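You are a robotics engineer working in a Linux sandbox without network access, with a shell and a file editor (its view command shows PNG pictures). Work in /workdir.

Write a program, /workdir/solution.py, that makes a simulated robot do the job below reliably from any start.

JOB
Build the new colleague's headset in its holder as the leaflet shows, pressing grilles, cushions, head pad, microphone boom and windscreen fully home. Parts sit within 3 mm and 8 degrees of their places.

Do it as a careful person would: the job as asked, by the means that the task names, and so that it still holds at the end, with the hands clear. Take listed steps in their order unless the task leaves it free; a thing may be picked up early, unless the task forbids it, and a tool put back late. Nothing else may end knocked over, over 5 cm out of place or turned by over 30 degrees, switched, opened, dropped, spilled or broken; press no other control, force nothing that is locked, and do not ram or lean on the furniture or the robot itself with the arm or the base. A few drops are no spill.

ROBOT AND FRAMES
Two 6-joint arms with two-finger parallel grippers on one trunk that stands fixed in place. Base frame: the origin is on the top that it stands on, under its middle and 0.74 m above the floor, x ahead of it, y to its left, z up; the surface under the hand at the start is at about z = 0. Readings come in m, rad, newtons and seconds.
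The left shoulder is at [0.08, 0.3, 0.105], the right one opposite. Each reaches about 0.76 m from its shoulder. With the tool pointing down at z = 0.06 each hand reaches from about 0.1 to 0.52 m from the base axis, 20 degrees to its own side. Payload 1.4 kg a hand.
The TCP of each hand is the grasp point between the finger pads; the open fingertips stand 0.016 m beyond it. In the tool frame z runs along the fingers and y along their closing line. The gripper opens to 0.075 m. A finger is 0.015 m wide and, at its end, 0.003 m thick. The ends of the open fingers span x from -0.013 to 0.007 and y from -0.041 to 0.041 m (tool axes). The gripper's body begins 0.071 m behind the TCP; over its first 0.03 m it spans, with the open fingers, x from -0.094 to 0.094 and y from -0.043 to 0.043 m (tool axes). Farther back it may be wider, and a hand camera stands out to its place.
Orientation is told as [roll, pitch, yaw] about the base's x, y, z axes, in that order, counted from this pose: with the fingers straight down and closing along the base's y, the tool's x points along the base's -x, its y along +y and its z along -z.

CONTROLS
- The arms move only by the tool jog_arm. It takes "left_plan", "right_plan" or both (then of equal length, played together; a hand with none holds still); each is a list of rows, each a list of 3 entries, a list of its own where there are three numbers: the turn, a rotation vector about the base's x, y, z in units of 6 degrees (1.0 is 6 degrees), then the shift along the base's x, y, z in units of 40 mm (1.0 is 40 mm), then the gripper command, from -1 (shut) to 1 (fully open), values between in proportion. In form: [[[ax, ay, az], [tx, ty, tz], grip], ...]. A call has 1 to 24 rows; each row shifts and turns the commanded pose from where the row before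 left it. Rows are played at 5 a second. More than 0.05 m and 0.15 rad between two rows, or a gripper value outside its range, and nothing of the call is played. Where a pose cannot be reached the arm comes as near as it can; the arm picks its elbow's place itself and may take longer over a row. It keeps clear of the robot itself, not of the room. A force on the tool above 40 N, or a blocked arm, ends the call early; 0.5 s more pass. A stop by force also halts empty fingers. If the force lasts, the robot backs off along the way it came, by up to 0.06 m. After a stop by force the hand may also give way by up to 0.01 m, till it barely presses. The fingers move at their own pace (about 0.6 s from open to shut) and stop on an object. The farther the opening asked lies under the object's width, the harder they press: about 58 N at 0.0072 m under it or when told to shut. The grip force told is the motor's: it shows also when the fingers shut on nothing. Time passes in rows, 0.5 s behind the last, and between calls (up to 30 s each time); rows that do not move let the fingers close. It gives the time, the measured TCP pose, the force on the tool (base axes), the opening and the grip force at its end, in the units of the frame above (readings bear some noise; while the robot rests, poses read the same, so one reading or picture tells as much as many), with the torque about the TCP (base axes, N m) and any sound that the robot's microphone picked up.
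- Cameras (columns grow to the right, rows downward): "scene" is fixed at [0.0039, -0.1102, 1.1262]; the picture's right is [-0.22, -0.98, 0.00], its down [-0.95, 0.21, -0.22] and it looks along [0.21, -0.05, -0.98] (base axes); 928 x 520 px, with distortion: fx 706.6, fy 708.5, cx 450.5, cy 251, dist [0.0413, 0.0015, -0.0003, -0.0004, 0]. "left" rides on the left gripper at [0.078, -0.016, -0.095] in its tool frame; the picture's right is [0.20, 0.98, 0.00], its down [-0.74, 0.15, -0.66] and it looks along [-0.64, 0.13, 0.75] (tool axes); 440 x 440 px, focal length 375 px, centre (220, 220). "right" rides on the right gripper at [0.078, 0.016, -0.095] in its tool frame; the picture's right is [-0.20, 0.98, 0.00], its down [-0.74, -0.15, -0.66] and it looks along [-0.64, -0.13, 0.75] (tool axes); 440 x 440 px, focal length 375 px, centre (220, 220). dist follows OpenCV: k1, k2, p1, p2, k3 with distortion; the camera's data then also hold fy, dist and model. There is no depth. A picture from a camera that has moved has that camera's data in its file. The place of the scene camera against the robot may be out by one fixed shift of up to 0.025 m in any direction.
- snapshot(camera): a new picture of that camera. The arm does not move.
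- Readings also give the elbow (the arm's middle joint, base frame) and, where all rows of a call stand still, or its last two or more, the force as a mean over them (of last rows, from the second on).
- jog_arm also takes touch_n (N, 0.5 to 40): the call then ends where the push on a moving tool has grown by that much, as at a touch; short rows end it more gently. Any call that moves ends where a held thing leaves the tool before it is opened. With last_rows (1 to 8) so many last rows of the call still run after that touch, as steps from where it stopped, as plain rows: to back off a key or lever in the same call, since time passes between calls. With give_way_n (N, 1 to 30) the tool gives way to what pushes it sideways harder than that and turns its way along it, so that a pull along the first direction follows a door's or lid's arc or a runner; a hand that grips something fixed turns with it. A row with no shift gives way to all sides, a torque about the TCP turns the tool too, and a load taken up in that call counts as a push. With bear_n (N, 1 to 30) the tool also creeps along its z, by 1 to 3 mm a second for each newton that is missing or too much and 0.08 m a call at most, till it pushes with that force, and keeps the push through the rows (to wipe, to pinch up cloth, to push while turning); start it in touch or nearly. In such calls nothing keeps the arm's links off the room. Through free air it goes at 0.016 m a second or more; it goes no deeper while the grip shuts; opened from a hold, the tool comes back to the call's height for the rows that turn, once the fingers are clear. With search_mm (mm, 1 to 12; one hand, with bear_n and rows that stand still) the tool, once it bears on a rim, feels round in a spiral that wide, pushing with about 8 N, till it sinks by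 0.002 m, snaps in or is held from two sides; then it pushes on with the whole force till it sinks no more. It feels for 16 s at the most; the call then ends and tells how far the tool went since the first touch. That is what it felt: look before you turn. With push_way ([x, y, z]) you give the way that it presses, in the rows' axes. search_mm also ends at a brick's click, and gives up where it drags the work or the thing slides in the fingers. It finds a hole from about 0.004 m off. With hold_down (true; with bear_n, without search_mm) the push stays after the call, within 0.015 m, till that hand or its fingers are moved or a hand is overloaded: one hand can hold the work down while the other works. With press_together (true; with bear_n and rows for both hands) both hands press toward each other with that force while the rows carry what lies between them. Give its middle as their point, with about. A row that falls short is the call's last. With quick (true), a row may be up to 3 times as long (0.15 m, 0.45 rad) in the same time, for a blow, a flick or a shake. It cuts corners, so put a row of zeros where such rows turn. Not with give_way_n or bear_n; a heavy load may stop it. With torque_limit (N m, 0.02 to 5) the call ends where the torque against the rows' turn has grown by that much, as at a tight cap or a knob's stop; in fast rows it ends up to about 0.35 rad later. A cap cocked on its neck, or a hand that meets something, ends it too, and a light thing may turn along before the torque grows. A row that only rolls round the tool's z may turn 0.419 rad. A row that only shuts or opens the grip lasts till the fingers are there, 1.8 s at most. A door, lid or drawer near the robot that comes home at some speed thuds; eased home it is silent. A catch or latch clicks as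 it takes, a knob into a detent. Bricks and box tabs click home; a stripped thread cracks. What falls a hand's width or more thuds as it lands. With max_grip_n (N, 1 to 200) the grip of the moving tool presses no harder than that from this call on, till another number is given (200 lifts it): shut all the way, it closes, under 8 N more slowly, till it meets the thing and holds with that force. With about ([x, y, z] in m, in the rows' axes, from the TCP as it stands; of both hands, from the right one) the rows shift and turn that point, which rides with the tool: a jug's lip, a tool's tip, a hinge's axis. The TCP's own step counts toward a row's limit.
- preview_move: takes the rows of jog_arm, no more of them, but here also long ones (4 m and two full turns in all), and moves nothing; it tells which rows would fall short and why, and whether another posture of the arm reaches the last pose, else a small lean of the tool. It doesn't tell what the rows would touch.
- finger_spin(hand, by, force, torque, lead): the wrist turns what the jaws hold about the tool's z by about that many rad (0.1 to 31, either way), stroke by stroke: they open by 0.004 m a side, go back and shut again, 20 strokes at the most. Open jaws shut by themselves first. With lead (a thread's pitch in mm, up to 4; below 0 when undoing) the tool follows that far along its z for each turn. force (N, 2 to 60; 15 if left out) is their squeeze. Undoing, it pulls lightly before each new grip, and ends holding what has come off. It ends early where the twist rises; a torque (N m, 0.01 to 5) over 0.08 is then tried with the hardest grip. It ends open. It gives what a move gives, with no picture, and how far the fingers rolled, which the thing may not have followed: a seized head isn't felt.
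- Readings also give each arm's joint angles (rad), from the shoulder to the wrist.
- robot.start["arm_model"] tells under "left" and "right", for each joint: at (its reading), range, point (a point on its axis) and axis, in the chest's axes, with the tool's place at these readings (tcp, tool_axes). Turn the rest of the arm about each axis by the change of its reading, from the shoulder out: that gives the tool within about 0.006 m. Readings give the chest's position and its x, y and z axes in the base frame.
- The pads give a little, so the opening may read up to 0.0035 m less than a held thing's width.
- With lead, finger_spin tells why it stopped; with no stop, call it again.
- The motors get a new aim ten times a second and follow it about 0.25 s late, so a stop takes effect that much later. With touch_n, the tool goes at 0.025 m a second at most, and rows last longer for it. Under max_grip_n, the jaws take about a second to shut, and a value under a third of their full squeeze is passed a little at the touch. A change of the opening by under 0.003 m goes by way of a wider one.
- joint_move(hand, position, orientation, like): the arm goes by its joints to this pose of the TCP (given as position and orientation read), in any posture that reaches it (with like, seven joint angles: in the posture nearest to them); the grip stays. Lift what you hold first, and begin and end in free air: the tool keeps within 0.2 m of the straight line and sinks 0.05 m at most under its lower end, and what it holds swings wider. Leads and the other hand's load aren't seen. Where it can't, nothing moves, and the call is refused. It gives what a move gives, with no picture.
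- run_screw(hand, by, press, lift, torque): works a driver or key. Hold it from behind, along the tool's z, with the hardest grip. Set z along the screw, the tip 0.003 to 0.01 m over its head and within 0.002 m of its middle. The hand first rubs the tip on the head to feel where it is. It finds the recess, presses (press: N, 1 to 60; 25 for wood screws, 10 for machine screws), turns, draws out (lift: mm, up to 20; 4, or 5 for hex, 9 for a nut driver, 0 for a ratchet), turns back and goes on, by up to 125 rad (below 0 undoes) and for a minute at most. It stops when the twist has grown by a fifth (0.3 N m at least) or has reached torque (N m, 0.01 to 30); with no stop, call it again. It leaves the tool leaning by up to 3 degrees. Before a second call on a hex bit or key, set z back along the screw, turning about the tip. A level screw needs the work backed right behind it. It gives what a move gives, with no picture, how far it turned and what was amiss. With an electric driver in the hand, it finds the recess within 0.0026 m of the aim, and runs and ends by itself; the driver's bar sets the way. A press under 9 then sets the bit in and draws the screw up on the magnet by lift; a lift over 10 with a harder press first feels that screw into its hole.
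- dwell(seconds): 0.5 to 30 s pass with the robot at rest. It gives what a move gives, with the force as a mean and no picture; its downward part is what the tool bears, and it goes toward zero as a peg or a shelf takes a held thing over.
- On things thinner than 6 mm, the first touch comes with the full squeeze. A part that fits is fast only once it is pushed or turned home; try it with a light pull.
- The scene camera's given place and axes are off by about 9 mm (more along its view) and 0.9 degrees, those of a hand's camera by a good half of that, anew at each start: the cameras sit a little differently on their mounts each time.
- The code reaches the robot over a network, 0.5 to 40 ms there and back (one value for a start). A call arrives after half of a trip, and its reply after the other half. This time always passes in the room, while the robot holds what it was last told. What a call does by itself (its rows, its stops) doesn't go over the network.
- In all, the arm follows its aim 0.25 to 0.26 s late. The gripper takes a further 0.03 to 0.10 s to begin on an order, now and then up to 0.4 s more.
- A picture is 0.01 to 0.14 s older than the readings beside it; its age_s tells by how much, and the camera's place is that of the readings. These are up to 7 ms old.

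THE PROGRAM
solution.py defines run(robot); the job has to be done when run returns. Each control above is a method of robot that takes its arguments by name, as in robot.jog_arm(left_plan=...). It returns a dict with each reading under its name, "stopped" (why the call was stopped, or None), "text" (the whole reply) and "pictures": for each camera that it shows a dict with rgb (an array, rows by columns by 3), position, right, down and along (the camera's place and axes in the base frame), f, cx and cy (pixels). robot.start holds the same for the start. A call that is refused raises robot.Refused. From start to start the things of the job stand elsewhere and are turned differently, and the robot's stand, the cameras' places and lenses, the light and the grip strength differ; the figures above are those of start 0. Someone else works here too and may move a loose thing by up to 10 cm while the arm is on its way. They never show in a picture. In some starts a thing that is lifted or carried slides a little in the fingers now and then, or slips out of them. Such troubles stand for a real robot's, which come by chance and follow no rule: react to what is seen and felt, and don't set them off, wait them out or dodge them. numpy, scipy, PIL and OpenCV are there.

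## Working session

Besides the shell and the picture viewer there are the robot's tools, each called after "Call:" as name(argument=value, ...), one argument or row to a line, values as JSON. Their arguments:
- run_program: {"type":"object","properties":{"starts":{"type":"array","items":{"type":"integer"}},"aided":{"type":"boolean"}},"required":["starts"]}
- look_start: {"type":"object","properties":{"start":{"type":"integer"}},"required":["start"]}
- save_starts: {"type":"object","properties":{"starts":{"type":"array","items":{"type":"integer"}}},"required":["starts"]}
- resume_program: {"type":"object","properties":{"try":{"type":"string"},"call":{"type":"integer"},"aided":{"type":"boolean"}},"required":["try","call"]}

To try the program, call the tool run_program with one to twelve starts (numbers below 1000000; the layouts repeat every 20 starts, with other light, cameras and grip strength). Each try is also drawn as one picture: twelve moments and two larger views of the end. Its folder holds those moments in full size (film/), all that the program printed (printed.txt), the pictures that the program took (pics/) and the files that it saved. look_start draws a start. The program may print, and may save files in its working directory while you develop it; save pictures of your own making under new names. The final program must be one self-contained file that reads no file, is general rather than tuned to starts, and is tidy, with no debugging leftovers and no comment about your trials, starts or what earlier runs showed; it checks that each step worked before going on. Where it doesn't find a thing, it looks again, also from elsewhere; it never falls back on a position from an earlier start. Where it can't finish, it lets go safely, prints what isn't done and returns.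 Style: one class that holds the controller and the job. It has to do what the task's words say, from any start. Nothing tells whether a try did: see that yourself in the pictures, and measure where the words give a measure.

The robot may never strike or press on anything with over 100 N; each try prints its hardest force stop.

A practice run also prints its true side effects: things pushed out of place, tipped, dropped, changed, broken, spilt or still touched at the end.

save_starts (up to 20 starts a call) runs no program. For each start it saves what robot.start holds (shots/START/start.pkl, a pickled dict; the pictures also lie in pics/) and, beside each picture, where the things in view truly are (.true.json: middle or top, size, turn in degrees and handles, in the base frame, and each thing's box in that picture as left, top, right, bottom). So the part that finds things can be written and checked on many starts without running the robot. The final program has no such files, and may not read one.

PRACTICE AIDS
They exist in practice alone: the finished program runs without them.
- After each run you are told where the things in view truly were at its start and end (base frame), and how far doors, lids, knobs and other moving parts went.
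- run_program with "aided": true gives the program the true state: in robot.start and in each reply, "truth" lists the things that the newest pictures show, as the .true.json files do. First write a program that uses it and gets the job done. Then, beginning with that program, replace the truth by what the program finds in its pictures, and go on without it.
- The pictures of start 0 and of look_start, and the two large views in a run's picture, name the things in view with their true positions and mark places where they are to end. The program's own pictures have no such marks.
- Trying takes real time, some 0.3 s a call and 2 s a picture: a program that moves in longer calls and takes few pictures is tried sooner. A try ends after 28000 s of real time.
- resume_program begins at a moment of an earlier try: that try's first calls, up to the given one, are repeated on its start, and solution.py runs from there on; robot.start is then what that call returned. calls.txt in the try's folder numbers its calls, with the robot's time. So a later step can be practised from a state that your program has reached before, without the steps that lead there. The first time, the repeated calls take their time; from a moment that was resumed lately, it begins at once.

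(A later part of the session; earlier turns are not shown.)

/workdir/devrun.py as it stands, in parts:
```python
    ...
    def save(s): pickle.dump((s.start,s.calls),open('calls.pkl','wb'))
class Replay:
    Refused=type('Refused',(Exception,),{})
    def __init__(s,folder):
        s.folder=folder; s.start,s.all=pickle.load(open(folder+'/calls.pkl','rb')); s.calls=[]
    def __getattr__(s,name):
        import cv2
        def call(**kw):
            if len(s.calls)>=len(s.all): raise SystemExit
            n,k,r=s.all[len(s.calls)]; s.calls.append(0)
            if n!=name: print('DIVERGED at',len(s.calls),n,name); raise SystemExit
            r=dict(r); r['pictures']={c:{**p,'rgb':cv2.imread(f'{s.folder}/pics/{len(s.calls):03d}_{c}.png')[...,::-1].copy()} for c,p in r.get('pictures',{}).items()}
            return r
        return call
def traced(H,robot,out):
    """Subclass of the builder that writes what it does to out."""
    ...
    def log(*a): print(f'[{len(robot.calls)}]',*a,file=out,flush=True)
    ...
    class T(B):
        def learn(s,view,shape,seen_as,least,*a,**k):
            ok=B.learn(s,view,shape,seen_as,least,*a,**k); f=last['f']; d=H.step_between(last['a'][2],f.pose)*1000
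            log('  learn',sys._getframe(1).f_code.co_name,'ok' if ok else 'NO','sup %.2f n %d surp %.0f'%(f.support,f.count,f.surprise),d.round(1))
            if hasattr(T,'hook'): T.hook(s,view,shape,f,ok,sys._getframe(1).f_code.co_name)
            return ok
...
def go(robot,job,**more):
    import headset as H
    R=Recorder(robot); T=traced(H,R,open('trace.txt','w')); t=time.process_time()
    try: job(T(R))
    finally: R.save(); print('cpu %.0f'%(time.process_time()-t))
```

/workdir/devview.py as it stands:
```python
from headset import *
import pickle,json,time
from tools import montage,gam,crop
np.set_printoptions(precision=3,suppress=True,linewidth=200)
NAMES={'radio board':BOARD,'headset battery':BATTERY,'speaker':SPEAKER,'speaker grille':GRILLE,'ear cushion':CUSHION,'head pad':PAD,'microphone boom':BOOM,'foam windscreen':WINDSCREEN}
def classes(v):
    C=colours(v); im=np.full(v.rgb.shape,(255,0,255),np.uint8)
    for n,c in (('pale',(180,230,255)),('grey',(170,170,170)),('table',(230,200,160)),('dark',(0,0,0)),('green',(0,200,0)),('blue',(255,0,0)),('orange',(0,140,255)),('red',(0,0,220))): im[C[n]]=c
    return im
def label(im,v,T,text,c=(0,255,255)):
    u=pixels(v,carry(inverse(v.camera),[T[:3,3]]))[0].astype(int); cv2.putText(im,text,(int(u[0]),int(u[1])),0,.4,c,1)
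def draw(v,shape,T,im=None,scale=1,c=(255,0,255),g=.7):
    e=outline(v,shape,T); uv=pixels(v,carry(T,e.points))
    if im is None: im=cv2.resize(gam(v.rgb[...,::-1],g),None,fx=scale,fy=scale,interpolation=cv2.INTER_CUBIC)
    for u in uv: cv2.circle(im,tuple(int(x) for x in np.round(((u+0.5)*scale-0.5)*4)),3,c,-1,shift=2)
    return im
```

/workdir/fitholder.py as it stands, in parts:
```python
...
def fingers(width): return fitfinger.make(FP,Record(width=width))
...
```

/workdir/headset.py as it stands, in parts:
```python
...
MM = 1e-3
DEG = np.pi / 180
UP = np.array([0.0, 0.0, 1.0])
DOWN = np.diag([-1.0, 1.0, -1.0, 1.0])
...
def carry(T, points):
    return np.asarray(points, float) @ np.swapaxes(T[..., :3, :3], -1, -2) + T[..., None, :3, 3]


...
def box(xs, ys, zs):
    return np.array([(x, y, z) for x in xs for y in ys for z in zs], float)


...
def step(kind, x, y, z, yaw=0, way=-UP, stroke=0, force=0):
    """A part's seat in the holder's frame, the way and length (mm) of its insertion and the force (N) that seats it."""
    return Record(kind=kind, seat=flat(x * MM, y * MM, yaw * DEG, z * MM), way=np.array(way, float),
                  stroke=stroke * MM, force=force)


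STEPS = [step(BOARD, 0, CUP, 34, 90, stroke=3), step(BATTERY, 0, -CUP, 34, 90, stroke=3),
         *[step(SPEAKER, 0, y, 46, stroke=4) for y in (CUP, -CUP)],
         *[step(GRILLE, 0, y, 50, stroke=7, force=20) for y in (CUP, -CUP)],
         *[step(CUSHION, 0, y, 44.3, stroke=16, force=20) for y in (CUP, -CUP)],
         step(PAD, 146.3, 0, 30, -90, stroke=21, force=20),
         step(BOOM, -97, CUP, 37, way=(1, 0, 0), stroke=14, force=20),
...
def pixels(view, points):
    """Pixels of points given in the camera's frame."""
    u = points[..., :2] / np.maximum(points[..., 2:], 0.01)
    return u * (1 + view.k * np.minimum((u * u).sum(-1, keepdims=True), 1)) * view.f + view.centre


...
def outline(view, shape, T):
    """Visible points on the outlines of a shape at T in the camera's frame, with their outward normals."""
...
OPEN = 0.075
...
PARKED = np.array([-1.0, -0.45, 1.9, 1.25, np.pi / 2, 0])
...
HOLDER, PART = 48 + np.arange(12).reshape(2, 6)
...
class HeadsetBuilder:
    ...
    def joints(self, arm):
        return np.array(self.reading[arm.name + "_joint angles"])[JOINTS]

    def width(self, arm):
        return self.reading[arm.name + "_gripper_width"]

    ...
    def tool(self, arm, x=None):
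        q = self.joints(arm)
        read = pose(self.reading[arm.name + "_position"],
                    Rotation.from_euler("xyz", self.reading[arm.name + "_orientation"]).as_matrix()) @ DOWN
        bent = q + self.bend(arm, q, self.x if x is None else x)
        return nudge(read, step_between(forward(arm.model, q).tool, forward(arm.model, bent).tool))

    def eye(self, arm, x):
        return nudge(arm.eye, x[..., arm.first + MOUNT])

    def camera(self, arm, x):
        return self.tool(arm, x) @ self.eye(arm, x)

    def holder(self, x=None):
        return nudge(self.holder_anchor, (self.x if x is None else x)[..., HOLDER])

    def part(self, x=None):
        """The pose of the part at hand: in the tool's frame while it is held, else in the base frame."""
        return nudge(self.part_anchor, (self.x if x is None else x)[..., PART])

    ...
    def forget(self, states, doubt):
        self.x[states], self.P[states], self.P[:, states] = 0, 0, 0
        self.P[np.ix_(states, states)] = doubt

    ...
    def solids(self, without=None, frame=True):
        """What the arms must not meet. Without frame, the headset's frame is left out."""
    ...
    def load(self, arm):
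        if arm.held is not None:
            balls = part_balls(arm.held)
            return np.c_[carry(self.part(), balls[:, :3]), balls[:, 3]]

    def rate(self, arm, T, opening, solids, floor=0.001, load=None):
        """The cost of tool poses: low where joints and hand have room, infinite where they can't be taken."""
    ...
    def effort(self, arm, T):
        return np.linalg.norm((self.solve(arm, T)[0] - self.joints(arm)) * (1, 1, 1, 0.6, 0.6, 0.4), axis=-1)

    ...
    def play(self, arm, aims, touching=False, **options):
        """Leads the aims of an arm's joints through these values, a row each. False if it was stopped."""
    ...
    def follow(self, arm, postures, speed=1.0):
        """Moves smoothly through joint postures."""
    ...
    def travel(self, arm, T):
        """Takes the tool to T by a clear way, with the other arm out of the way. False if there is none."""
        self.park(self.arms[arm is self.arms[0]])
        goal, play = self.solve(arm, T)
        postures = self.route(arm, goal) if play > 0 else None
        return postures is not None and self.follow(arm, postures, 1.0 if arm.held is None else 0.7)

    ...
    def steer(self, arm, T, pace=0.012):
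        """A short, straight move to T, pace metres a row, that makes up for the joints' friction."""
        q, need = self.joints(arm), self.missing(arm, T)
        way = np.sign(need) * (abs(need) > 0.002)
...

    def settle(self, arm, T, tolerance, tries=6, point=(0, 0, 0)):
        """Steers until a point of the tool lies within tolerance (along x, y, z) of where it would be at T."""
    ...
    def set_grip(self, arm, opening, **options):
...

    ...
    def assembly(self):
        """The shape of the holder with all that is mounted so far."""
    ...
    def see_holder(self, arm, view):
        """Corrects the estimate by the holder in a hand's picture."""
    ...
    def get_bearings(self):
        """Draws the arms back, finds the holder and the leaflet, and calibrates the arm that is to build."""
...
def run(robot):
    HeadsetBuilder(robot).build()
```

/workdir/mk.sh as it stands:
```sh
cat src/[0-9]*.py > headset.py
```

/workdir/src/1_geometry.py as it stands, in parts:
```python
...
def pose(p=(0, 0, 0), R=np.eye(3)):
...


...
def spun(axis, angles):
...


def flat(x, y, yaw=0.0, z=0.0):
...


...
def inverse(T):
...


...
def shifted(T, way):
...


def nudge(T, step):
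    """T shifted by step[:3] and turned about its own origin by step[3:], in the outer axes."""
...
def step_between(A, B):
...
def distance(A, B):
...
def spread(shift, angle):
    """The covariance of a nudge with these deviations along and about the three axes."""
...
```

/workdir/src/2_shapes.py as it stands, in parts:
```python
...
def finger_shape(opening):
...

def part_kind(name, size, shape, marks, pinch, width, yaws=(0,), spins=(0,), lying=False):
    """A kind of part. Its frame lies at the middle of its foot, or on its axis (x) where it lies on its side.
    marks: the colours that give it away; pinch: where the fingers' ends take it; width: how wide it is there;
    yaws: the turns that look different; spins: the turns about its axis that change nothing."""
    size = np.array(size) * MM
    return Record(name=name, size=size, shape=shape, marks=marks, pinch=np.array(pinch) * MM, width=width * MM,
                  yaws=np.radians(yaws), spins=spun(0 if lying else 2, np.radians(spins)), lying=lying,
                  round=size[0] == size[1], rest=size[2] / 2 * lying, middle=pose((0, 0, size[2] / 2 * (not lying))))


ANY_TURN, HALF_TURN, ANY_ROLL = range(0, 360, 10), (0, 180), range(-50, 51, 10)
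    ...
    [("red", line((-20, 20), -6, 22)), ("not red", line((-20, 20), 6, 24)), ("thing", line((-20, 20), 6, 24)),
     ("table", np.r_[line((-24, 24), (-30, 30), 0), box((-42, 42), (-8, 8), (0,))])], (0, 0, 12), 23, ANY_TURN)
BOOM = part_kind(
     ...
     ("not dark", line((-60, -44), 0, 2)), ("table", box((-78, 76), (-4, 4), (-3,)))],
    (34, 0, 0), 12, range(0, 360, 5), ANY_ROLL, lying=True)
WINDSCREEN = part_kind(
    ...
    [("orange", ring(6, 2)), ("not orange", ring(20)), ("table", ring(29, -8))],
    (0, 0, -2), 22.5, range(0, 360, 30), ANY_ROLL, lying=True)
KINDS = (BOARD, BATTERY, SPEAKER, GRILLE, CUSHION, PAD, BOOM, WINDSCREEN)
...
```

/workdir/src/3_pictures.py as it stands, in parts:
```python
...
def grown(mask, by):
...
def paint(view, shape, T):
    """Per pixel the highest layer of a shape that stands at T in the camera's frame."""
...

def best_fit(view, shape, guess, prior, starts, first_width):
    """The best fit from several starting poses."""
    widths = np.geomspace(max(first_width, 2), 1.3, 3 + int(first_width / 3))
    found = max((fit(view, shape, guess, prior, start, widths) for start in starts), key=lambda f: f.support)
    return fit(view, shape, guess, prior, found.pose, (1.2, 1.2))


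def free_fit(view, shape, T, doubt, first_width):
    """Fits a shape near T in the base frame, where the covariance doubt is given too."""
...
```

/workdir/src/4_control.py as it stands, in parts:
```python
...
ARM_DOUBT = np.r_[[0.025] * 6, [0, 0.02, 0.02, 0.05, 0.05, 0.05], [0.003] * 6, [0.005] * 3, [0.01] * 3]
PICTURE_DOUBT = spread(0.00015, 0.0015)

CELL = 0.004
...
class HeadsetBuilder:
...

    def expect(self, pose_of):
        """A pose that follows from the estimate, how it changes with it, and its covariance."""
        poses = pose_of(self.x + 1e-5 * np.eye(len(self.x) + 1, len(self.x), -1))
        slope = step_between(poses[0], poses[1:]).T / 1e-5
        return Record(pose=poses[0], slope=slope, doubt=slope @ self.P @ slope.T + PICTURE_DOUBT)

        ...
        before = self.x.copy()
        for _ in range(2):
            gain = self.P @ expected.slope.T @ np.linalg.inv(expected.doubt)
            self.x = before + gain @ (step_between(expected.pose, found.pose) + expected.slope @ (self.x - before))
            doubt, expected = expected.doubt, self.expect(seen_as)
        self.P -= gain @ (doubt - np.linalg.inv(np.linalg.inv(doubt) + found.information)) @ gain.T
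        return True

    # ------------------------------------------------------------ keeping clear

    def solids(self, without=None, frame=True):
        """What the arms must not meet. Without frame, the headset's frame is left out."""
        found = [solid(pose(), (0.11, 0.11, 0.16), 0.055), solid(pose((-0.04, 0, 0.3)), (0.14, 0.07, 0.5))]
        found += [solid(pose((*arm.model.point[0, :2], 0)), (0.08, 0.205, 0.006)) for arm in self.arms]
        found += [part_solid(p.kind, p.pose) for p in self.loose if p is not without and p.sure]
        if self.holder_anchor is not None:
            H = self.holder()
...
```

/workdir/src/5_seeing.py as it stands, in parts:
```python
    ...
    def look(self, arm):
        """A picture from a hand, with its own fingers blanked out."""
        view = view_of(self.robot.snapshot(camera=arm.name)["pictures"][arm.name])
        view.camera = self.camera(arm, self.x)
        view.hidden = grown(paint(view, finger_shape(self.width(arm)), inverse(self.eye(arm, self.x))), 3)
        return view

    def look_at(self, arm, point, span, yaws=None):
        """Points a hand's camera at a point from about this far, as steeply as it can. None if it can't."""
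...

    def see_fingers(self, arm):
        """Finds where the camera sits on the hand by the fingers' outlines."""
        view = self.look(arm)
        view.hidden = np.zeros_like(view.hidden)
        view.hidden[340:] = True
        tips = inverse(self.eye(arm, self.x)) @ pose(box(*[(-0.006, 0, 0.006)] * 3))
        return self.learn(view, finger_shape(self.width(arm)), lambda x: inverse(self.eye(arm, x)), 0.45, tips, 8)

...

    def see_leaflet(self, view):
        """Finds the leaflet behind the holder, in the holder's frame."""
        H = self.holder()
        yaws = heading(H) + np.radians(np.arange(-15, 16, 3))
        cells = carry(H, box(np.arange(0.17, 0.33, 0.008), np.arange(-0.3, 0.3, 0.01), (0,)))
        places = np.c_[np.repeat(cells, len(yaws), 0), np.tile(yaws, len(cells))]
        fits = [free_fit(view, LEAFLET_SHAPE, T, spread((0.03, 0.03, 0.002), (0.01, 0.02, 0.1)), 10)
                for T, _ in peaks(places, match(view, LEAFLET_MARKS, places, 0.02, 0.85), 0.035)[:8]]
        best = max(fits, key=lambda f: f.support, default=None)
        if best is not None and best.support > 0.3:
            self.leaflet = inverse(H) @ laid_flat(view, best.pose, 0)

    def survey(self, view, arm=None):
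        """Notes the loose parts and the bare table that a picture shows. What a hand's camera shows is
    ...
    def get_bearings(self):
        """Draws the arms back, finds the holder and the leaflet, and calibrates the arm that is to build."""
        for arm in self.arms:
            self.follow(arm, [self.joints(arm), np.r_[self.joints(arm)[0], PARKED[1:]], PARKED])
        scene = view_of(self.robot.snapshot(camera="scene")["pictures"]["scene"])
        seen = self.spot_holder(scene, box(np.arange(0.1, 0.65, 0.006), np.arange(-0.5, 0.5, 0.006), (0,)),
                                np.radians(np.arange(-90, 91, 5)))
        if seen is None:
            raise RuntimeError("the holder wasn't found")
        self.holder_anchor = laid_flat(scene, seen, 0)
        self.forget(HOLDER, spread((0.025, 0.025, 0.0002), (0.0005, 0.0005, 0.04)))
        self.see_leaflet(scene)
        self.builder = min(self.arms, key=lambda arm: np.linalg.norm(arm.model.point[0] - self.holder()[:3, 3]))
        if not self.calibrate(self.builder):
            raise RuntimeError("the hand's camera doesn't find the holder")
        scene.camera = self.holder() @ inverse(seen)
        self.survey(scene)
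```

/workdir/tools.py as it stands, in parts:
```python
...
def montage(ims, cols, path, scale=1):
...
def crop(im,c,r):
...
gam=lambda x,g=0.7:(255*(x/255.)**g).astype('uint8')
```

View /workdir/v/a.png

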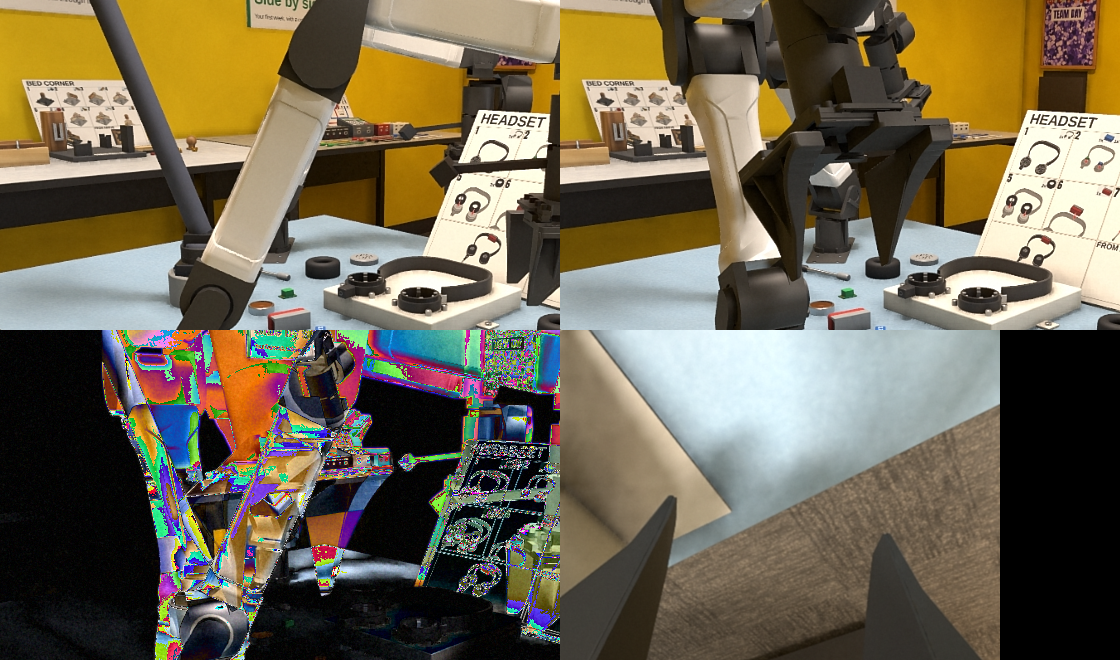

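```bash
cd /workdir; python3 - <<'E'
import re
s=open('src/5_seeing.py').read()
s=s.replace("""            self.follow(arm, [self.joints(arm), np.r_[self.joints(arm)[0], PARKED[1:]], PARKED])
""","""            q = self.joints(arm)
            self.follow(arm, [q, q + 0.4 * np.eye(6)[0] * PARKED, PARKED])
""")
s=s.replace('''        """A picture from a hand, with its own fingers blanked out."""''','''        """A picture from a hand, with its own fingers blanked out."""''')
open('src/5_seeing.py','w').write(s)
s=open('src/2_shapes.py').read()
s=s.replace('''def part_kind(name, size, shape, marks, pinch, width, yaws=(0,), spins=(0,), lying=False):
    """A kind of part. Its frame lies at the middle of its foot, or on its axis (x) where it lies on its side.
    marks: the colours that give it away; pinch: where the fingers' ends take it; width: how wide it is there;
    yaws: the turns that look different; spins: the turns about its axis that change nothing."""
    size = np.array(size) * MM
    return Record(name=name, size=size, shape=shape, marks=marks, pinch=np.array(pinch) * MM, width=width * MM,
                  yaws=np.radians(yaws), spins=spun(0 if lying else 2, np.radians(spins)), lying=lying,
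''','''PADS = np.array([0, 0, 0.012])
TILTS = np.radians([0, 8, -8, 16, -16, 24, -24, 31])


def part_kind(name, size, shape, marks, pinch, width, yaws=(0,), spins=(0,), sides=(0,), lying=False):
    """A kind of part. Its frame lies at the middle of its foot, or on its axis (x) where it lies on its side.
    marks: the colours that give it away; pinch: where the fingers' ends take it; width: how wide it is there;
    yaws: the turns that look different; spins: the turns about its axis that change nothing;
    sides: the turns of the hand from which it may be taken."""
    size = np.array(size) * MM
    raised = np.outer(4 * np.cos(TILTS) + 6 * abs(np.sin(TILTS)) - 4, UP)
    grips = pose((pinch + raised) * MM) @ spun(2, np.radians(sides))[:, None] @ spun(1, -TILTS) @ DOWN @ pose(-PADS)
    return Record(name=name, size=size, shape=shape, marks=marks, grips=grips.reshape(-1, 4, 4), width=width * MM,
                  yaws=np.radians(yaws), spins=spun(0 if lying else 2, np.radians(spins)), lying=lying,
''')
s=s.replace("(0, 0, 12), 23, ANY_TURN)","(0, 0, 12), 23, ANY_TURN, sides=HALF_TURN)")
s=s.replace("(34, 0, 0), 12, range(0, 360, 5), ANY_ROLL, lying=True)","(34, 0, 0), 12, range(0, 360, 5), ANY_ROLL, HALF_TURN, lying=True)")
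s=s.replace("(0, 0, -2), 22.5, range(0, 360, 30), ANY_ROLL, lying=True)","(0, 0, -2), 22.5, range(0, 360, 30), ANY_ROLL, HALF_TURN, lying=True)")
open('src/2_shapes.py','w').write(s)
E
cat > src/6_handling.py <<'E'

    # ------------------------------------------------------------ taking parts

    def reach(self, arm, kind, T, opening, solids, back=0.04 * UP, grips=None):
        """By grip and spin: the cost of having the fingers at a part that stands at T, and a step back from it."""
        tools = T @ kind.spins @ (kind.grips if grips is None else grips)[:, None]
        lean = 1 + tools[..., 2, 2]
        return (self.rate(arm, tools, opening, solids) + self.rate(arm, shifted(tools, back), opening, solids)
                + 3 * lean + 0.05 * self.effort(arm, tools))

    def see_part(self, arm, kind, first_width=3.0):
        """Corrects the estimate by the part that lies before the fingers."""
        return self.learn(self.look(arm), kind.shape, lambda x: inverse(self.camera(arm, x)) @ self.part(x), 0.4,
                          first_width=first_width)

    def see_held(self, arm, view):
        """Corrects the estimate by the part in the fingers, and blanks it out of the view."""
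        def seen_as(x):
            return inverse(self.eye(arm, x)) @ self.part(x)

        seen = self.learn(view, arm.held.shape, seen_as, 0.3, first_width=5)
        view.hidden = view.hidden | grown(paint(view, arm.held.shape, seen_as(self.x)), 3)
        return seen

    def holds(self, arm):
        return arm.held is not None and -0.007 < self.width(arm) - arm.held.width < 0.003

    def pick(self, arm, part, grip):
        """Takes a loose part from the table with this grip. False if it isn't where it was seen, or wasn't caught."""
        kind = part.kind
        opening = min(OPEN, kind.width + 0.022)
        spin = kind.spins[self.reach(arm, kind, part.pose, opening, self.solids(part), grips=grip[None]).argmin()]
        arm.grip = opening
        if not self.travel(arm, shifted(part.pose @ spin @ grip, (kind.size[2] + 0.03) * UP)):
            return False
        self.survey(self.look(arm), arm)
        near = [p for p in self.loose if p.kind is kind and p.sure and distance(p.pose, part.pose) < 0.015]
        if not near:
            return False
        turns = near[0].pose @ kind.spins @ grip
        grip = inverse(near[0].pose) @ turns[np.linalg.norm(step_between(turns, self.tool(arm))[:, 3:], axis=1).argmin()]
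        self.part_anchor = near[0].pose
        self.forget(PART, spread((0.005, 0.005, 0.0002), (0.002, 0.002, 0.1)))
        for height in (kind.size[2] + 0.012, 0.004):
            self.steer(arm, shifted(self.part() @ grip, height * UP))
            if not self.see_part(arm, kind):
                self.steer(arm, shifted(self.tool(arm), 0.04 * UP))
                return False
        self.settle(arm, self.part() @ grip, (0.0015, 0.0015, 0.0008), point=PADS)
        slip = step_between(inverse(grip), inverse(self.tool(arm)) @ self.part())
        self.set_grip(arm, 0, max_grip_n=20)
        arm.held = kind
        if not self.holds(arm):
            self.let_go(arm, opening, 0.04 * UP)
            return False
        self.loose = [p for p in self.loose if p is not near[0]]
        self.part_anchor = nudge(inverse(grip), slip * (1, 0, 1, kind.round, 1, kind.round))
        self.forget(PART, spread((0.001, 0.0005, 0.0007), (0.015, 0.03, 0.03)))
        self.steer(arm, shifted(self.tool(arm), 0.04 * UP))
        return self.holds(arm) and self.see_held(arm, self.look(arm))

    def let_go(self, arm, opening, back):
        """Opens the fingers and draws them back."""
        arm.aim = self.joints(arm)
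        self.set_grip(arm, opening)
        arm.held = None
        self.steer(arm, shifted(self.tool(arm), back))
E
sh mk.sh
python3 - <<'E'
s=open('/workdir/devrun.py').read()
s=s.replace("s.folder=folder; s.start,s.all=pickle.load(open(folder+'/calls.pkl','rb')); s.calls=[]","s.folder=folder; s.start,s.all=pickle.load(open(folder+'/calls.pkl','rb')); s.calls=[]; s.pics=piclist(folder,s.all)")
s=s.replace("cv2.imread(f'{s.folder}/pics/{len(s.calls):03d}_{c}.png')","cv2.imread(s.pics[len(s.calls)])")
s=s.replace("class Replay:","""def piclist(folder,calls):
    import glob
    f=sorted((p for p in glob.glob(folder+'/pics/*.png') if not os.path.basename(p).startswith('000')),key=lambda p:int(os.path.basename(p).split('_')[0]))
    k=[i+1 for i,c in enumerate(calls) if c[0]=='snapshot']
    return dict(zip(k,f[-len(k):] if len(f)>len(k) else f))
class Replay:""")
s+='''
def dump(b,name):
    """Saves the builder's state for resume_program (call number = len(calls)+base)."""
    import headset as H
    class P(pickle.Pickler):
        def persistent_id(s,o):
            for i,k in enumerate(H.KINDS):
                if o is k: return ('k',i)
            for i,k in enumerate(H.STEPS):
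                if o is k: return ('s',i)
    P(open(name+'.state','wb')).dump({k:v for k,v in vars(b).items() if k!='robot'}); b.log('STATE',name)
    print('state',name,'at call',len(b.robot.calls))
def restore(b,path):
    import headset as H
    class U(pickle.Unpickler):
        def persistent_load(s,p): return (H.KINDS if p[0]=='k' else H.STEPS)[p[1]]
    vars(b).update(U(open(path,'rb')).load())
def truth(b,name,near=None):
    """True place of the named thing in the newest pictures of an aided run."""
    for n,k,r in b.robot.calls[::-1]:
        if n=='snapshot' and 'truth' in r:
            t=[t for t in r['truth'] if t['name']==name]
            return t
'''
open('/workdir/devrun.py','w').write(s)
E
python3 -c "
import json;print(json.load(open('/workdir/shots/0/pics/000_scene.true.json')))" | cut -c1-3500
```

```text
{'time_s': 0.0, 'things': [{'name': 'radio board', 'centre': [0.294, 0.209, 0.006], 'size': [0.024, 0.016, 0.011], 'yaw': 70.0, 'tilt': 0, 'foot_top_z': [0.0, 0.011], 'box': [208, 249, 226, 261]}, {'name': 'headset battery', 'centre': [0.373, -0.406, 0.006], 'size': [0.025, 0.013, 0.011], 'yaw': 91.0, 'tilt': 0, 'foot_top_z': [0.0, 0.011]}, {'name': 'speaker', 'centre': [0.373, 0.339, 0.006], 'size': [0.036, 0.036, 0.011], 'yaw': 99.0, 'tilt': 0, 'foot_top_z': [0.0, 0.011], 'box': [114, 213, 140, 235]}, {'name': 'speaker', 'centre': [0.272, -0.261, 0.006], 'size': [0.036, 0.036, 0.011], 'yaw': 34.0, 'tilt': 0, 'foot_top_z': [0.0, 0.011], 'box': [496, 196, 519, 220]}, {'name': 'speaker grille', 'centre': [0.101, 0.068, 0.005], 'size': [0.051, 0.051, 0.01], 'yaw': 65.0, 'tilt': 0, 'foot_top_z': [0.0, 0.01], 'box': [308, 339, 342, 372]}, {'name': 'ear cushion', 'centre': [0.139, 0.199, 0.013], 'size': [0.058, 0.058, 0.026], 'yaw': -45.0, 'tilt': 0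, 'foot_top_z': [0.0, 0.026], 'box': [215, 330, 257, 369]}, {'name': 'speaker grille', 'centre': [0.243, -0.574, 0.005], 'size': [0.051, 0.051, 0.01], 'yaw': -105.0, 'tilt': 0, 'foot_top_z': [0.0, 0.01], 'box': [683, 169, 717, 201]}, {'name': 'ear cushion', 'centre': [0.135, -0.112, 0.013], 'size': [0.058, 0.058, 0.026], 'yaw': -117.0, 'tilt': 0, 'foot_top_z': [0.0, 0.026], 'box': [416, 290, 453, 329]}, {'name': 'head pad', 'centre': [0.168, -0.237, 0.012], 'size': [0.052, 0.023, 0.024], 'yaw': -25.0, 'tilt': 0, 'foot_top_z': [0.0, 0.024], 'box': [497, 253, 518, 290]}, {'name': 'microphone boom', 'centre': [0.302, 0.12, 0.006], 'size': [0.012, 0.012, 0.129], 'yaw': 36.0, 'tilt': 90, 'foot_top_z': [-0.002, 0.013], 'box': [242, 207, 301, 268]}, {'name': 'foam windscreen', 'centre': [0.467, -0.447, 0.011], 'size': [0.023, 0.023, 0.03], 'yaw': 38.0, 'tilt': 90, 'foot_top_z': [-0.004, 0.026], 'box': [583, 64, 598, 83]}, {'name': 'headset frame', 'centre': [0.334, -0.1, 0.041], 'size': [0.165, 0.202, 0.022], 'yaw': -90.0, 'tilt': 0, 'foot_top_z': [0.03, 0.052], 'box': [341, 118, 457, 255]}, {'name': 'leaflet', 'centre': [0.567, -0.124, 0.133], 'size': [0.42, 0.193, 0.265], 'yaw': -88.0, 'tilt': 0, 'foot_top_z': [0.0, 0.265], 'box': [212, -20, 504, 141]}]}
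```

```bash
cd /workdir; cat > exp.py <<'E'
from devrun import *
from headset import *
def choose(b,arm,step):
    k=step.kind; best=None
    for p in b.loose:
        if p.kind is k:
            c=b.reach(arm,k,p.pose,min(OPEN,k.width+.022),b.solids(p)).min(1)+b.reach(arm,k,b.holder()@step.seat,k.width+.006,b.solids(frame=False),-step.way*.04).min(1)
            if best is None or c.min()-p.score<best[0]: best=(c.min()-p.score,p,k.grips[c.argmin()],c.argmin())
    return best
def look2(b,arm):
    v=b.look(arm); a=b.see_held(arm,v); return a,b.see_holder(arm,v)
def hover(b,arm,step):
    k=step.kind; g=inverse(b.part())
    c=b.reach(arm,k,b.holder()@step.seat,k.width+.006,b.solids(frame=False),-step.way*.04,grips=g[None])[0]
    spin=k.spins[c.argmin()]; b.spin=spin
    ok=b.travel(arm,goal(b,step,step.stroke+.03)); print('travel',ok,c.min(),look2(b,arm))
    b.steer(arm,goal(b,step,step.stroke+.004)); print(look2(b,arm))
def goal(b,step,back=0):
    H=b.holder(); return shifted(H@step.seat@b.spin@inverse(b.part()),-H[:3,:3]@step.way*back)
def err(b,arm,step):
    return step_between(step.seat@b.spin,inverse(b.holder())@b.tool(arm)@b.part())*1000
def rep(b,arm,step,tag=''):
    r=b.reading; print(tag,err(b,arm,step).round(1),'F',np.round(r[arm.name+'_ft_force'],1),'w %.1f'%(b.width(arm)*1000),r['stopped'] or '')
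E
cat > solution.py <<'E'
import sys; sys.path.insert(0,'/workdir')
from exp import *
def job(b):
    b.get_bearings(); arm=b.builder; step=STEPS[1]; dump(b,'cal')
    c,p,g,i=choose(b,arm,step); print(c,p.pose[:3,3],i)
    ok=b.pick(arm,p,g); print('pick',ok,b.width(arm),step_between(inverse(g),b.part())*1000)
    if not ok: return
    hover(b,arm,step); rep(b,arm,step); dump(b,'hover')
    print(b.settle(arm,goal(b,step,step.stroke+.002),(.0004,.0004,.001),point=PADS)); rep(b,arm,step)
    print(look2(b,arm)); rep(b,arm,step)
    b.steer(arm,goal(b,step,-.002)); rep(b,arm,step)
    print(look2(b,arm)); rep(b,arm,step)
    b.let_go(arm,.02,.04*UP); b.look(arm)
def run(robot): go(robot,job)
E
```

```text
(no output)
```

Call:
run_program(
  starts=[0],
)

```text
start 0: the program ran to its end; ended at 50 s after 24 calls; force stops 0; side effects: none; picture: runs/014_start0/film.png
truly, at the start (base frame, m): radio board middle [0.294, 0.209, 0.006], turned 70.0 degrees; headset battery middle [0.373, -0.406, 0.006], turned 91.0 degrees; speaker middle [0.373, 0.339, 0.006], turned 99.0 degrees; speaker middle [0.272, -0.261, 0.006], turned 34.0 degrees; speaker grille middle [0.101, 0.068, 0.005], turned 65.0 degrees; ear cushion middle [0.139, 0.199, 0.013], turned -45.0 degrees; speaker grille middle [0.243, -0.574, 0.005], turned -105.0 degrees; ear cushion middle [0.135, -0.112, 0.013], turned -117.0 degrees; head pad middle [0.168, -0.237, 0.012], turned -25.0 degrees; microphone boom middle [0.302, 0.12, 0.006], turned 36.0 degrees; foam windscreen middle [0.467, -0.447, 0.011], turned 38.0 degrees; headset frame middle [0.334, -0.1, 0.041], turned -90.0 degrees; leaflet middle [0.567, -0.124, 0.133], turned -88.0 degrees
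truly, at the end (base frame, m): radio board middle [0.294, 0.209, 0.006], turned 70.0 degrees; headset battery middle [0.373, -0.406, 0.006], turned 91.0 degrees; speaker middle [0.373, 0.339, 0.006], turned 99.0 degrees; speaker middle [0.272, -0.261, 0.006], turned 34.0 degrees; speaker grille middle [0.101, 0.068, 0.005], turned 65.0 degrees; ear cushion middle [0.139, 0.199, 0.013], turned -45.0 degrees; speaker grille middle [0.243, -0.574, 0.005], turned -105.0 degrees; ear cushion middle [0.135, -0.112, 0.013], turned -117.0 degrees; head pad middle [0.168, -0.237, 0.012], turned -25.0 degrees; microphone boom middle [0.302, 0.12, 0.006], turned 36.0 degrees; foam windscreen middle [0.467, -0.447, 0.011], turned 38.0 degrees; headset frame middle [0.334, -0.1, 0.041], turned -90.0 degrees; leaflet middle [0.567, -0.124, 0.133], turned -88.0 degrees
state cal at call 17
-0.8351143856097549 [ 0.368 -0.411  0.   ] 0
pick False 0.0356 [  370.6    -408.383   -20.501  2231.447 -2211.365    -0.013]
cpu 5
```

```bash
cd /workdir; cat runs/014_start0/trace.txt; cat > lastpics.py <<'E'
import sys,glob,os
from tools import *
f=sorted(glob.glob(sys.argv[1]+'/pics/*.png'),key=lambda p:int(os.path.basename(p).split('_')[0]))
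f=[p for p in f if 'scene' not in p]
n=int(sys.argv[2]); skip=int(sys.argv[3]) if len(sys.argv)>3 else 0
f=f[len(f)-n-skip:len(f)-skip]; print([os.path.basename(p) for p in f])
if os.path.exists('v/a.png'): os.remove('v/a.png')
montage([gam(cv2.imread(p)[::-1,::-1].copy()) for p in f],min(n,3),'v/a.png',float(sys.argv[4]) if len(sys.argv)>4 else 0.8)
E
python3 lastpics.py runs/014_start0 2
```

```text
[3] > calibrate right
[5]   learn see_fingers NO sup 0.20 n 208 surp 2 [ 0.8  7.6  0.5 -3.1 -0.4 -1.1]
[7]   learn see_fingers NO sup 0.31 n 207 surp 2 [ 1.5  7.6 -1.5 -6.3  0.3 -0.9]
[10]   learn see_holder NO sup 0.05 n 1138 surp 0 [-0.6 -1.6 -0.1 -0.2 -8.6 -1.3]
[10]   learn see_holder ok sup 0.72 n 989 surp 2 [ 27.9  -2.8  -7.5 -17.9  24.  -32.1]
[12]   learn see_holder NO sup 0.14 n 1127 surp 2 [-2.2 -0.4  2.  -7.4 -2.7  5.4]
[12]   learn see_holder ok sup 0.66 n 1167 surp 4 [-6.8  7.9  5.5  0.1 -0.7  8.2]
[15]   learn see_holder ok sup 0.66 n 1224 surp 2 [ 0.8  0.3 -0.  -0.4 12.   0.8]
[17]   learn see_holder ok sup 0.65 n 1130 surp 4 [-0.8 -0.3  0.6 -0.6 -0.3  6.3]
[17] < calibrate True
[17] STATE cal
[17] > pick right battery 
[21]   learn see_part ok sup 0.73 n 61 surp 0 [ 0.8 -1.1 -0.9  0.   2.1 -2.6]
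[23]   learn see_part NO sup 0.30 n 65 surp 0 [-0.  -0.   0.1  0.  -1.   0.6]
[24] < pick False
['027_right.png', '029_right.png']
```

View /workdir/v/a.png

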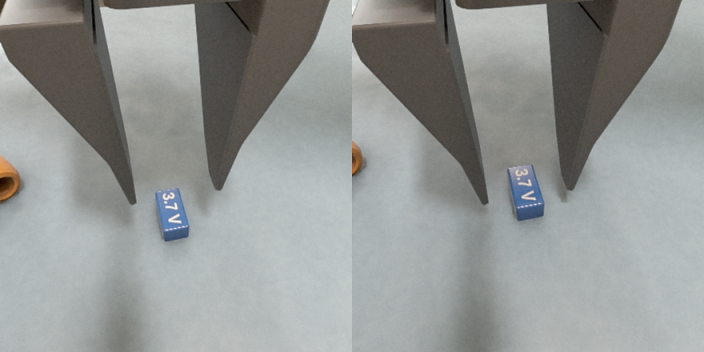

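```bash
cd /workdir; cat > replay.py <<'E'
"""python3 replay.py RUN first last [zoom]: replays a try offline with the current headset.py and draws the fits made between these calls."""
import sys,io,os,importlib.util
from devrun import *
import headset as H
from devview import draw,montage,crop,gam
import cv2
folder=sys.argv[1]; a,z=int(sys.argv[2]),int(sys.argv[3]); only=sys.argv[4].split(',') if len(sys.argv)>4 else None
R=Replay(folder); out=io.StringIO(); T=traced(H,R,out); ims=[]
def hook(s,view,shape,f,ok,name):
    if a<=len(R.calls)<=z and (only is None or name in only):
        e=H.outline(view,shape,f.pose); uv=H.pixels(view,H.carry(f.pose,e.points)) if len(e.points) else np.array([[0,0],[440,440]])
        r=int(min(220,max(45,np.ptp(uv,axis=0).max()/2+15))); k=330/(2*r)
        im=draw(view,shape,f.pose,scale=k); c=np.clip((uv.min(0)+uv.max(0))/2,r,440-r)*k
        im=crop(im,c,165)[::-1,::-1].copy(); cv2.putText(im,'%d %s %.2f'%(len(R.calls),name,f.support),(2,12),0,.45,(0,255,0) if ok else (0,0,255),1); ims.append(im)
T.hook=staticmethod(hook)
spec=importlib.util.spec_from_file_location('sol',folder+'/solution.py'); m=importlib.util.module_from_spec(spec); spec.loader.exec_module(m)
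os.chdir('/tmp'); R.pics={k:'/workdir/'+v for k,v in R.pics.items()}
so=sys.stdout; sys.stdout=io.StringIO()
try: m.job(T(R))
except SystemExit: pass
finally: sys.stdout=so
os.chdir('/workdir')
print(''.join(l for l in out.getvalue().splitlines(True) if l[0]=='[' and a<=int(l[1:l.index(']')])<=z))
if os.path.exists('v/a.png'): os.remove('v/a.png')
if ims: montage(ims[:12],min(4,len(ims)),'v/a.png')
E
python3 replay.py runs/014_start0 0 30 see_fingers,see_part >/dev/null
```

```text
(no output)
```

View /workdir/v/a.png

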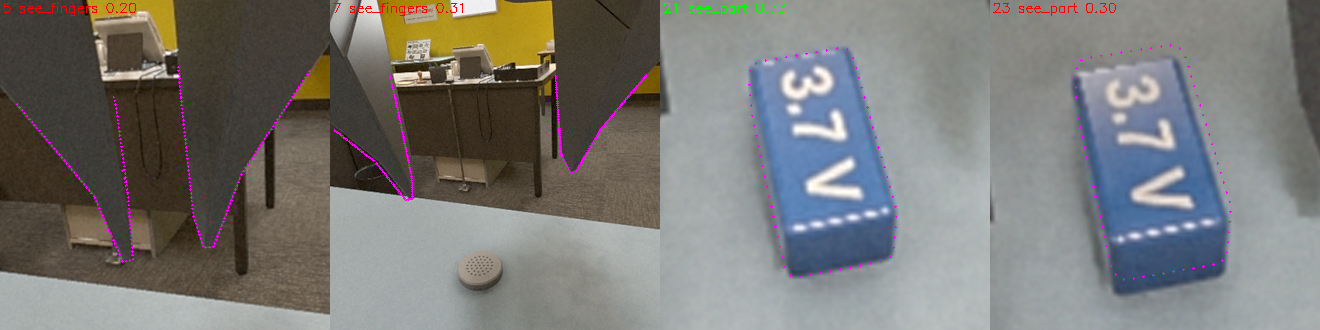

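```bash
cd /workdir; python3 - <<'E'
s=open('src/4_control.py').read()
a=s.index("    def expect(self, pose_of):"); z=s.index("    # ------------------------------------------------------------ keeping clear")
s=s[:a]+'''    def expect(self, pose_of, blur):
        """A pose that follows from the estimate, how it changes with it, and its covariance with blur added."""
        poses = pose_of(self.x + 1e-5 * np.eye(len(self.x) + 1, len(self.x), -1))
        slope = step_between(poses[0], poses[1:]).T / 1e-5
        return Record(pose=poses[0], slope=slope, doubt=slope @ self.P @ slope.T + blur)

    def learn(self, view, shape, seen_as, least, starts=None, first_width=4.0):
        """Fits a shape that should stand at seen_as(x) in the camera's frame, and corrects the estimate by it."""
        blur = edge_doubt(view, shape, seen_as(self.x))
        expected = self.expect(seen_as, blur)
        found = best_fit(view, shape, expected.pose, expected.doubt, [expected.pose] if starts is None else starts, first_width)
        if found.support < least:
            return False
        before = self.x.copy()
        for _ in range(2):
            gain = self.P @ expected.slope.T @ np.linalg.inv(expected.doubt)
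            self.x = before + gain @ (step_between(expected.pose, found.pose) + expected.slope @ (self.x - before))
            doubt, expected = expected.doubt, self.expect(seen_as, blur)
        self.P -= gain @ (doubt - np.linalg.inv(np.linalg.inv(doubt) + found.information)) @ gain.T
        return True

'''+s[z:]
s=s.replace("PICTURE_DOUBT = spread(0.00015, 0.0015)\n","")
open('src/4_control.py','w').write(s)
s=open('src/3_pictures.py').read()
s=s.replace('''def best_fit(''','''def edge_doubt(view, shape, T):
    """The covariance that edges lying a little off give to the fitted pose of a shape near T."""
    points = carry(T, np.vstack([p.points for p in shape]))
    ray, radius = points.mean(0), np.linalg.norm(np.ptp(points, axis=0)) / 3
    share = 0.3 * np.linalg.norm(ray) / view.f[0] / radius
    return spread(0.00015, share) + np.outer(*[np.r_[ray * share, 0, 0, 0]] * 2)


def best_fit(''')
open('src/3_pictures.py','w').write(s)
s=open('src/5_seeing.py').read()
a=s.index("    def see_fingers("); z=s.index("    def see_leaflet(")
s=s[:a]+'''    def see_fingers(self, arm, view):
        """Finds where the camera sits on the hand by the fingers' outlines, and blanks them out anew."""
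        ends = Record(**{**vars(view), "hidden": np.indices(view.hidden.shape)[0] >= 340})
        tips = inverse(self.eye(arm, self.x)) @ pose(box(*[(-0.006, 0, 0.006)] * 3))
        seen = self.learn(ends, finger_shape(self.width(arm)), lambda x: inverse(self.eye(arm, x)), 0.45, tips, 8)
        self.blank_fingers(arm, view)
        return seen

    def calibrate(self, arm):
        """Learns an arm's errors from its fingers and from the holder, seen from several sides."""
        arm.calibrated = True
        radial = np.arctan2(*(self.holder()[:2, 3] - arm.model.point[0, :2])[::-1])
        seen = np.zeros(2, int)
        for x, span, roll, arm.grip in ((0.05, 0.27, 0, OPEN), (0.03, 0.2, -70, 0.02), (0.03, 0.2, 70, 0.045), (0.01, 0.15, 0, OPEN)):
            view = self.look_at(arm, carry(self.holder(), [(x, 0, 0.04)])[0], span, radial + np.radians([-20, 0, 20]) + roll * DEG)
            if view is not None:
                seen += self.see_fingers(arm, view), (found := self.see_holder(arm, view))
                if found:
                    self.survey(view, arm)
        return (seen >= (1, 2)).all()

'''+s[z:]
s=s.replace('''        view.camera = self.camera(arm, self.x)
        view.hidden = grown(paint(view, finger_shape(self.width(arm)), inverse(self.eye(arm, self.x))), 3)
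        return view
''','''        self.blank_fingers(arm, view)
        return view

    def blank_fingers(self, arm, view):
        view.camera = self.camera(arm, self.x)
        view.hidden = grown(paint(view, finger_shape(self.width(arm)), inverse(self.eye(arm, self.x))), 3)
''')
open('src/5_seeing.py','w').write(s)
s=open('src/6_handling.py').read()
s=s.replace("def see_part(self, arm, kind, first_width=3.0):","def see_part(self, arm, kind):").replace("0.4,\n                          first_width=first_width)","0.4)")
open('src/6_handling.py','w').write(s)
E
sh mk.sh
```

```text
(no output)
```

Call:
run_program(
  starts=[0],
)

```text
start 0: the program ran to its end; ended at 48 s after 20 calls; force stops 0; side effects: none; picture: runs/015_start0/film.png
truly, at the start (base frame, m): radio board middle [0.294, 0.209, 0.006], turned 70.0 degrees; headset battery middle [0.373, -0.406, 0.006], turned 91.0 degrees; speaker middle [0.373, 0.339, 0.006], turned 99.0 degrees; speaker middle [0.272, -0.261, 0.006], turned 34.0 degrees; speaker grille middle [0.101, 0.068, 0.005], turned 65.0 degrees; ear cushion middle [0.139, 0.199, 0.013], turned -45.0 degrees; speaker grille middle [0.243, -0.574, 0.005], turned -105.0 degrees; ear cushion middle [0.135, -0.112, 0.013], turned -117.0 degrees; head pad middle [0.168, -0.237, 0.012], turned -25.0 degrees; microphone boom middle [0.302, 0.12, 0.006], turned 36.0 degrees; foam windscreen middle [0.467, -0.447, 0.011], turned 38.0 degrees; headset frame middle [0.334, -0.1, 0.041], turned -90.0 degrees; leaflet middle [0.567, -0.124, 0.133], turned -88.0 degrees
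truly, at the end (base frame, m): radio board middle [0.294, 0.209, 0.006], turned 70.0 degrees; headset battery middle [0.373, -0.406, 0.006], turned 91.0 degrees; speaker middle [0.373, 0.339, 0.006], turned 99.0 degrees; speaker middle [0.272, -0.261, 0.006], turned 34.0 degrees; speaker grille middle [0.101, 0.068, 0.005], turned 65.0 degrees; ear cushion middle [0.139, 0.199, 0.013], turned -45.0 degrees; speaker grille middle [0.243, -0.574, 0.005], turned -105.0 degrees; ear cushion middle [0.135, -0.112, 0.013], turned -117.0 degrees; head pad middle [0.168, -0.237, 0.012], turned -25.0 degrees; microphone boom middle [0.302, 0.12, 0.006], turned 36.0 degrees; foam windscreen middle [0.467, -0.447, 0.011], turned 38.0 degrees; headset frame middle [0.334, -0.1, 0.041], turned -90.0 degrees; leaflet middle [0.567, -0.124, 0.133], turned -88.0 degrees
state cal at call 13
-0.8354160018795217 [ 0.368 -0.407  0.   ] 0
pick False 0.0347 [  373.39   -407.265   -20.504  2230.969 -2211.845    -0.027]
cpu 6
```

```bash
cd /workdir; python3 replay.py runs/015_start0 0 30 see_fingers,see_part
```

```text
[3] > calibrate right
[6]   learn see_fingers ok sup 0.77 n 210 surp 2 [ 0.7  7.6  1.3 -5.2 -0.  -0.7]
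[6]   learn see_holder NO sup 0.06 n 1214 surp 0 [-0.2 -0.8  2.2 11.5 11.3  1.2]
[6]   learn see_holder ok sup 0.73 n 1014 surp 2 [ 27.3 -10.8  -9.2 -13.6  23.8 -30.6]
[8]   learn see_fingers ok sup 0.61 n 204 surp 0 [ 0.1 -0.   0.  -1.4 -1.7  1. ]
[8]   learn see_holder ok sup 0.67 n 1099 surp 3 [ 1.6 -1.3 -0.9  3.2  7.6 10.1]
[11]   learn see_fingers ok sup 0.73 n 225 surp 0 [ 0.  -0.  -0.1 -0.6 -0.5 -0.5]
[11]   learn see_holder ok sup 0.64 n 1203 surp 1 [ 0.3 -1.1 -0.4  2.6  5.   0.3]
[13]   learn see_fingers ok sup 0.59 n 210 surp 0 [-0.   0.  -0.   0.2 -0.1  0.2]
[13]   learn see_holder ok sup 0.65 n 1145 surp 3 [-0.7  0.   0.7  0.1 -0.3  4.8]
[13] < calibrate True
[13] STATE cal
[13] > pick right battery 
[17]   learn see_part ok sup 0.77 n 61 surp 0 [ 1.6 -0.6 -0.2 -0.1  3.9 -5.9]
[19]   learn see_part NO sup 0.31 n 66 surp 0 [-0.  -0.   0.2  0.   0.1 -1. ]
[20] < pick False
```

View /workdir/v/a.png

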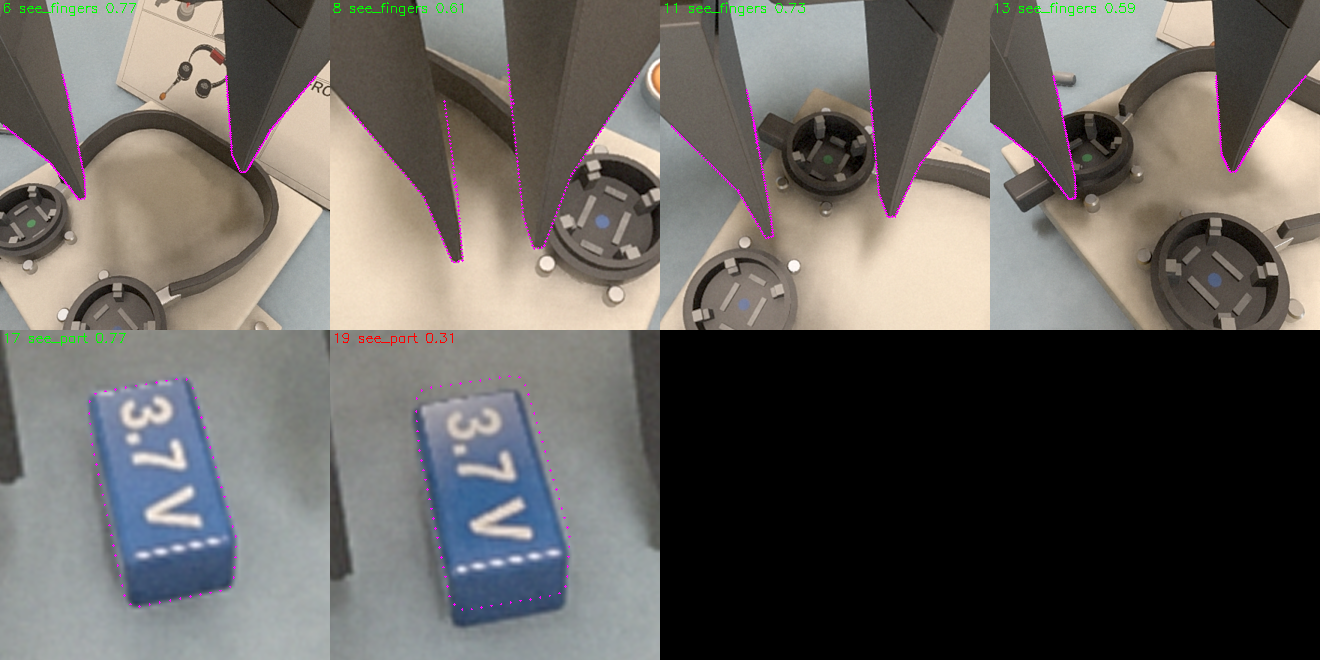

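```bash
cd /workdir; python3 - <<'E'
import pickle,numpy as np
np.set_printoptions(precision=4,suppress=True,linewidth=200)
st,c=pickle.load(open('runs/015_start0/calls.pkl','rb'))
for i,(n,k,r) in enumerate(c[12:],13):
    if n=='jog_arm':
        rows=k['right_plan']; print(i,n,len(rows),r['t'],r['right_position'],r['right_orientation'],r['right_joint angles'],np.sum([x[1] for x in rows],0)*40)
    else: p=r['pictures']['right']; print(i,n,{a:b for a,b in r.items() if a!='pictures'},p['position'],p['along'],p.get('age_s'))
E
```

```text
13 snapshot {'stopped': None, 'taken': ''} [ 0.2394 -0.1581  0.1662] [ 0.4376  0.4888 -0.7547] 0.038
14 jog_arm 16 39.6 [0.3664, -0.4061, 0.0607] [-0.003, -0.01, 0.032] [-0.29, 0.37, 0.0, 1.639, 1.121, 1.569, -0.323] [  76.3619 -308.0171  -12.2407]
15 snapshot {'stopped': None, 'taken': ''} [ 0.2898 -0.3921  0.1545] [ 0.6546 -0.1137 -0.7474] 0.044
16 jog_arm 22 45.4 [0.3699, -0.4028, 0.0407] [0.012, 0.005, -1.541] [-0.445, 0.312, 0.0, 1.803, 1.018, 1.56, 1.094] [  3.2787   2.8377 -11.6771]
17 snapshot {'stopped': None, 'taken': ''} [ 0.385  -0.3249  0.136 ] [-0.1047 -0.642  -0.7595] 0.025
18 jog_arm 3 46.6 [0.3709, -0.4028, 0.022] [0.009, 0.0, -1.524] [-0.44, 0.342, 0.0, 1.84, 0.951, 1.567, 1.082] [ -0.3278   2.5535 -25.5481]
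19 snapshot {'stopped': None, 'taken': ''} [ 0.3851 -0.324   0.117 ] [-0.0959 -0.6484 -0.7552] 0.033
20 jog_arm 5 48.1 [0.3699, -0.4013, 0.0588] [0.003, 0.0, -1.519] [-0.436, 0.3, 0.0, 1.742, 1.096, 1.569, 1.082] [ 2.8722 -1.3343 47.2213]
```

```bash
cd /workdir; cat > solution.py <<'E'
import sys; sys.path.insert(0,'/workdir')
from exp import *
def job(b):
    restore(b,'/workdir/runs/015_start0/cal.state'); arm=b.builder; log=[]
    H=b.holder(); b.travel(arm,shifted(flat(*carry(H,[(0.01,0,0)])[0,:2],0.7)@DOWN,0.09*UP))
    def rec(tag):
        v=b.look(arm); f=free_fit(v,b.assembly(),b.holder(),spread(.01,.03),5)
        log.append((tag,b.joints(arm),arm.aim.copy(),inverse(v.camera)@b.holder(),f.pose,f.support,v.camera))
    rec(-1)
    for j in range(6):
        for d in (.04,-.04,-.04,.04):
            a=arm.aim.copy(); a[j]+=d; b.play(arm,[a,a,a],touching=True); rec(j)
    pickle.dump(log,open('log.pkl','wb'))
def run(robot): go(robot,job)
E
```

```text
(no output)
```

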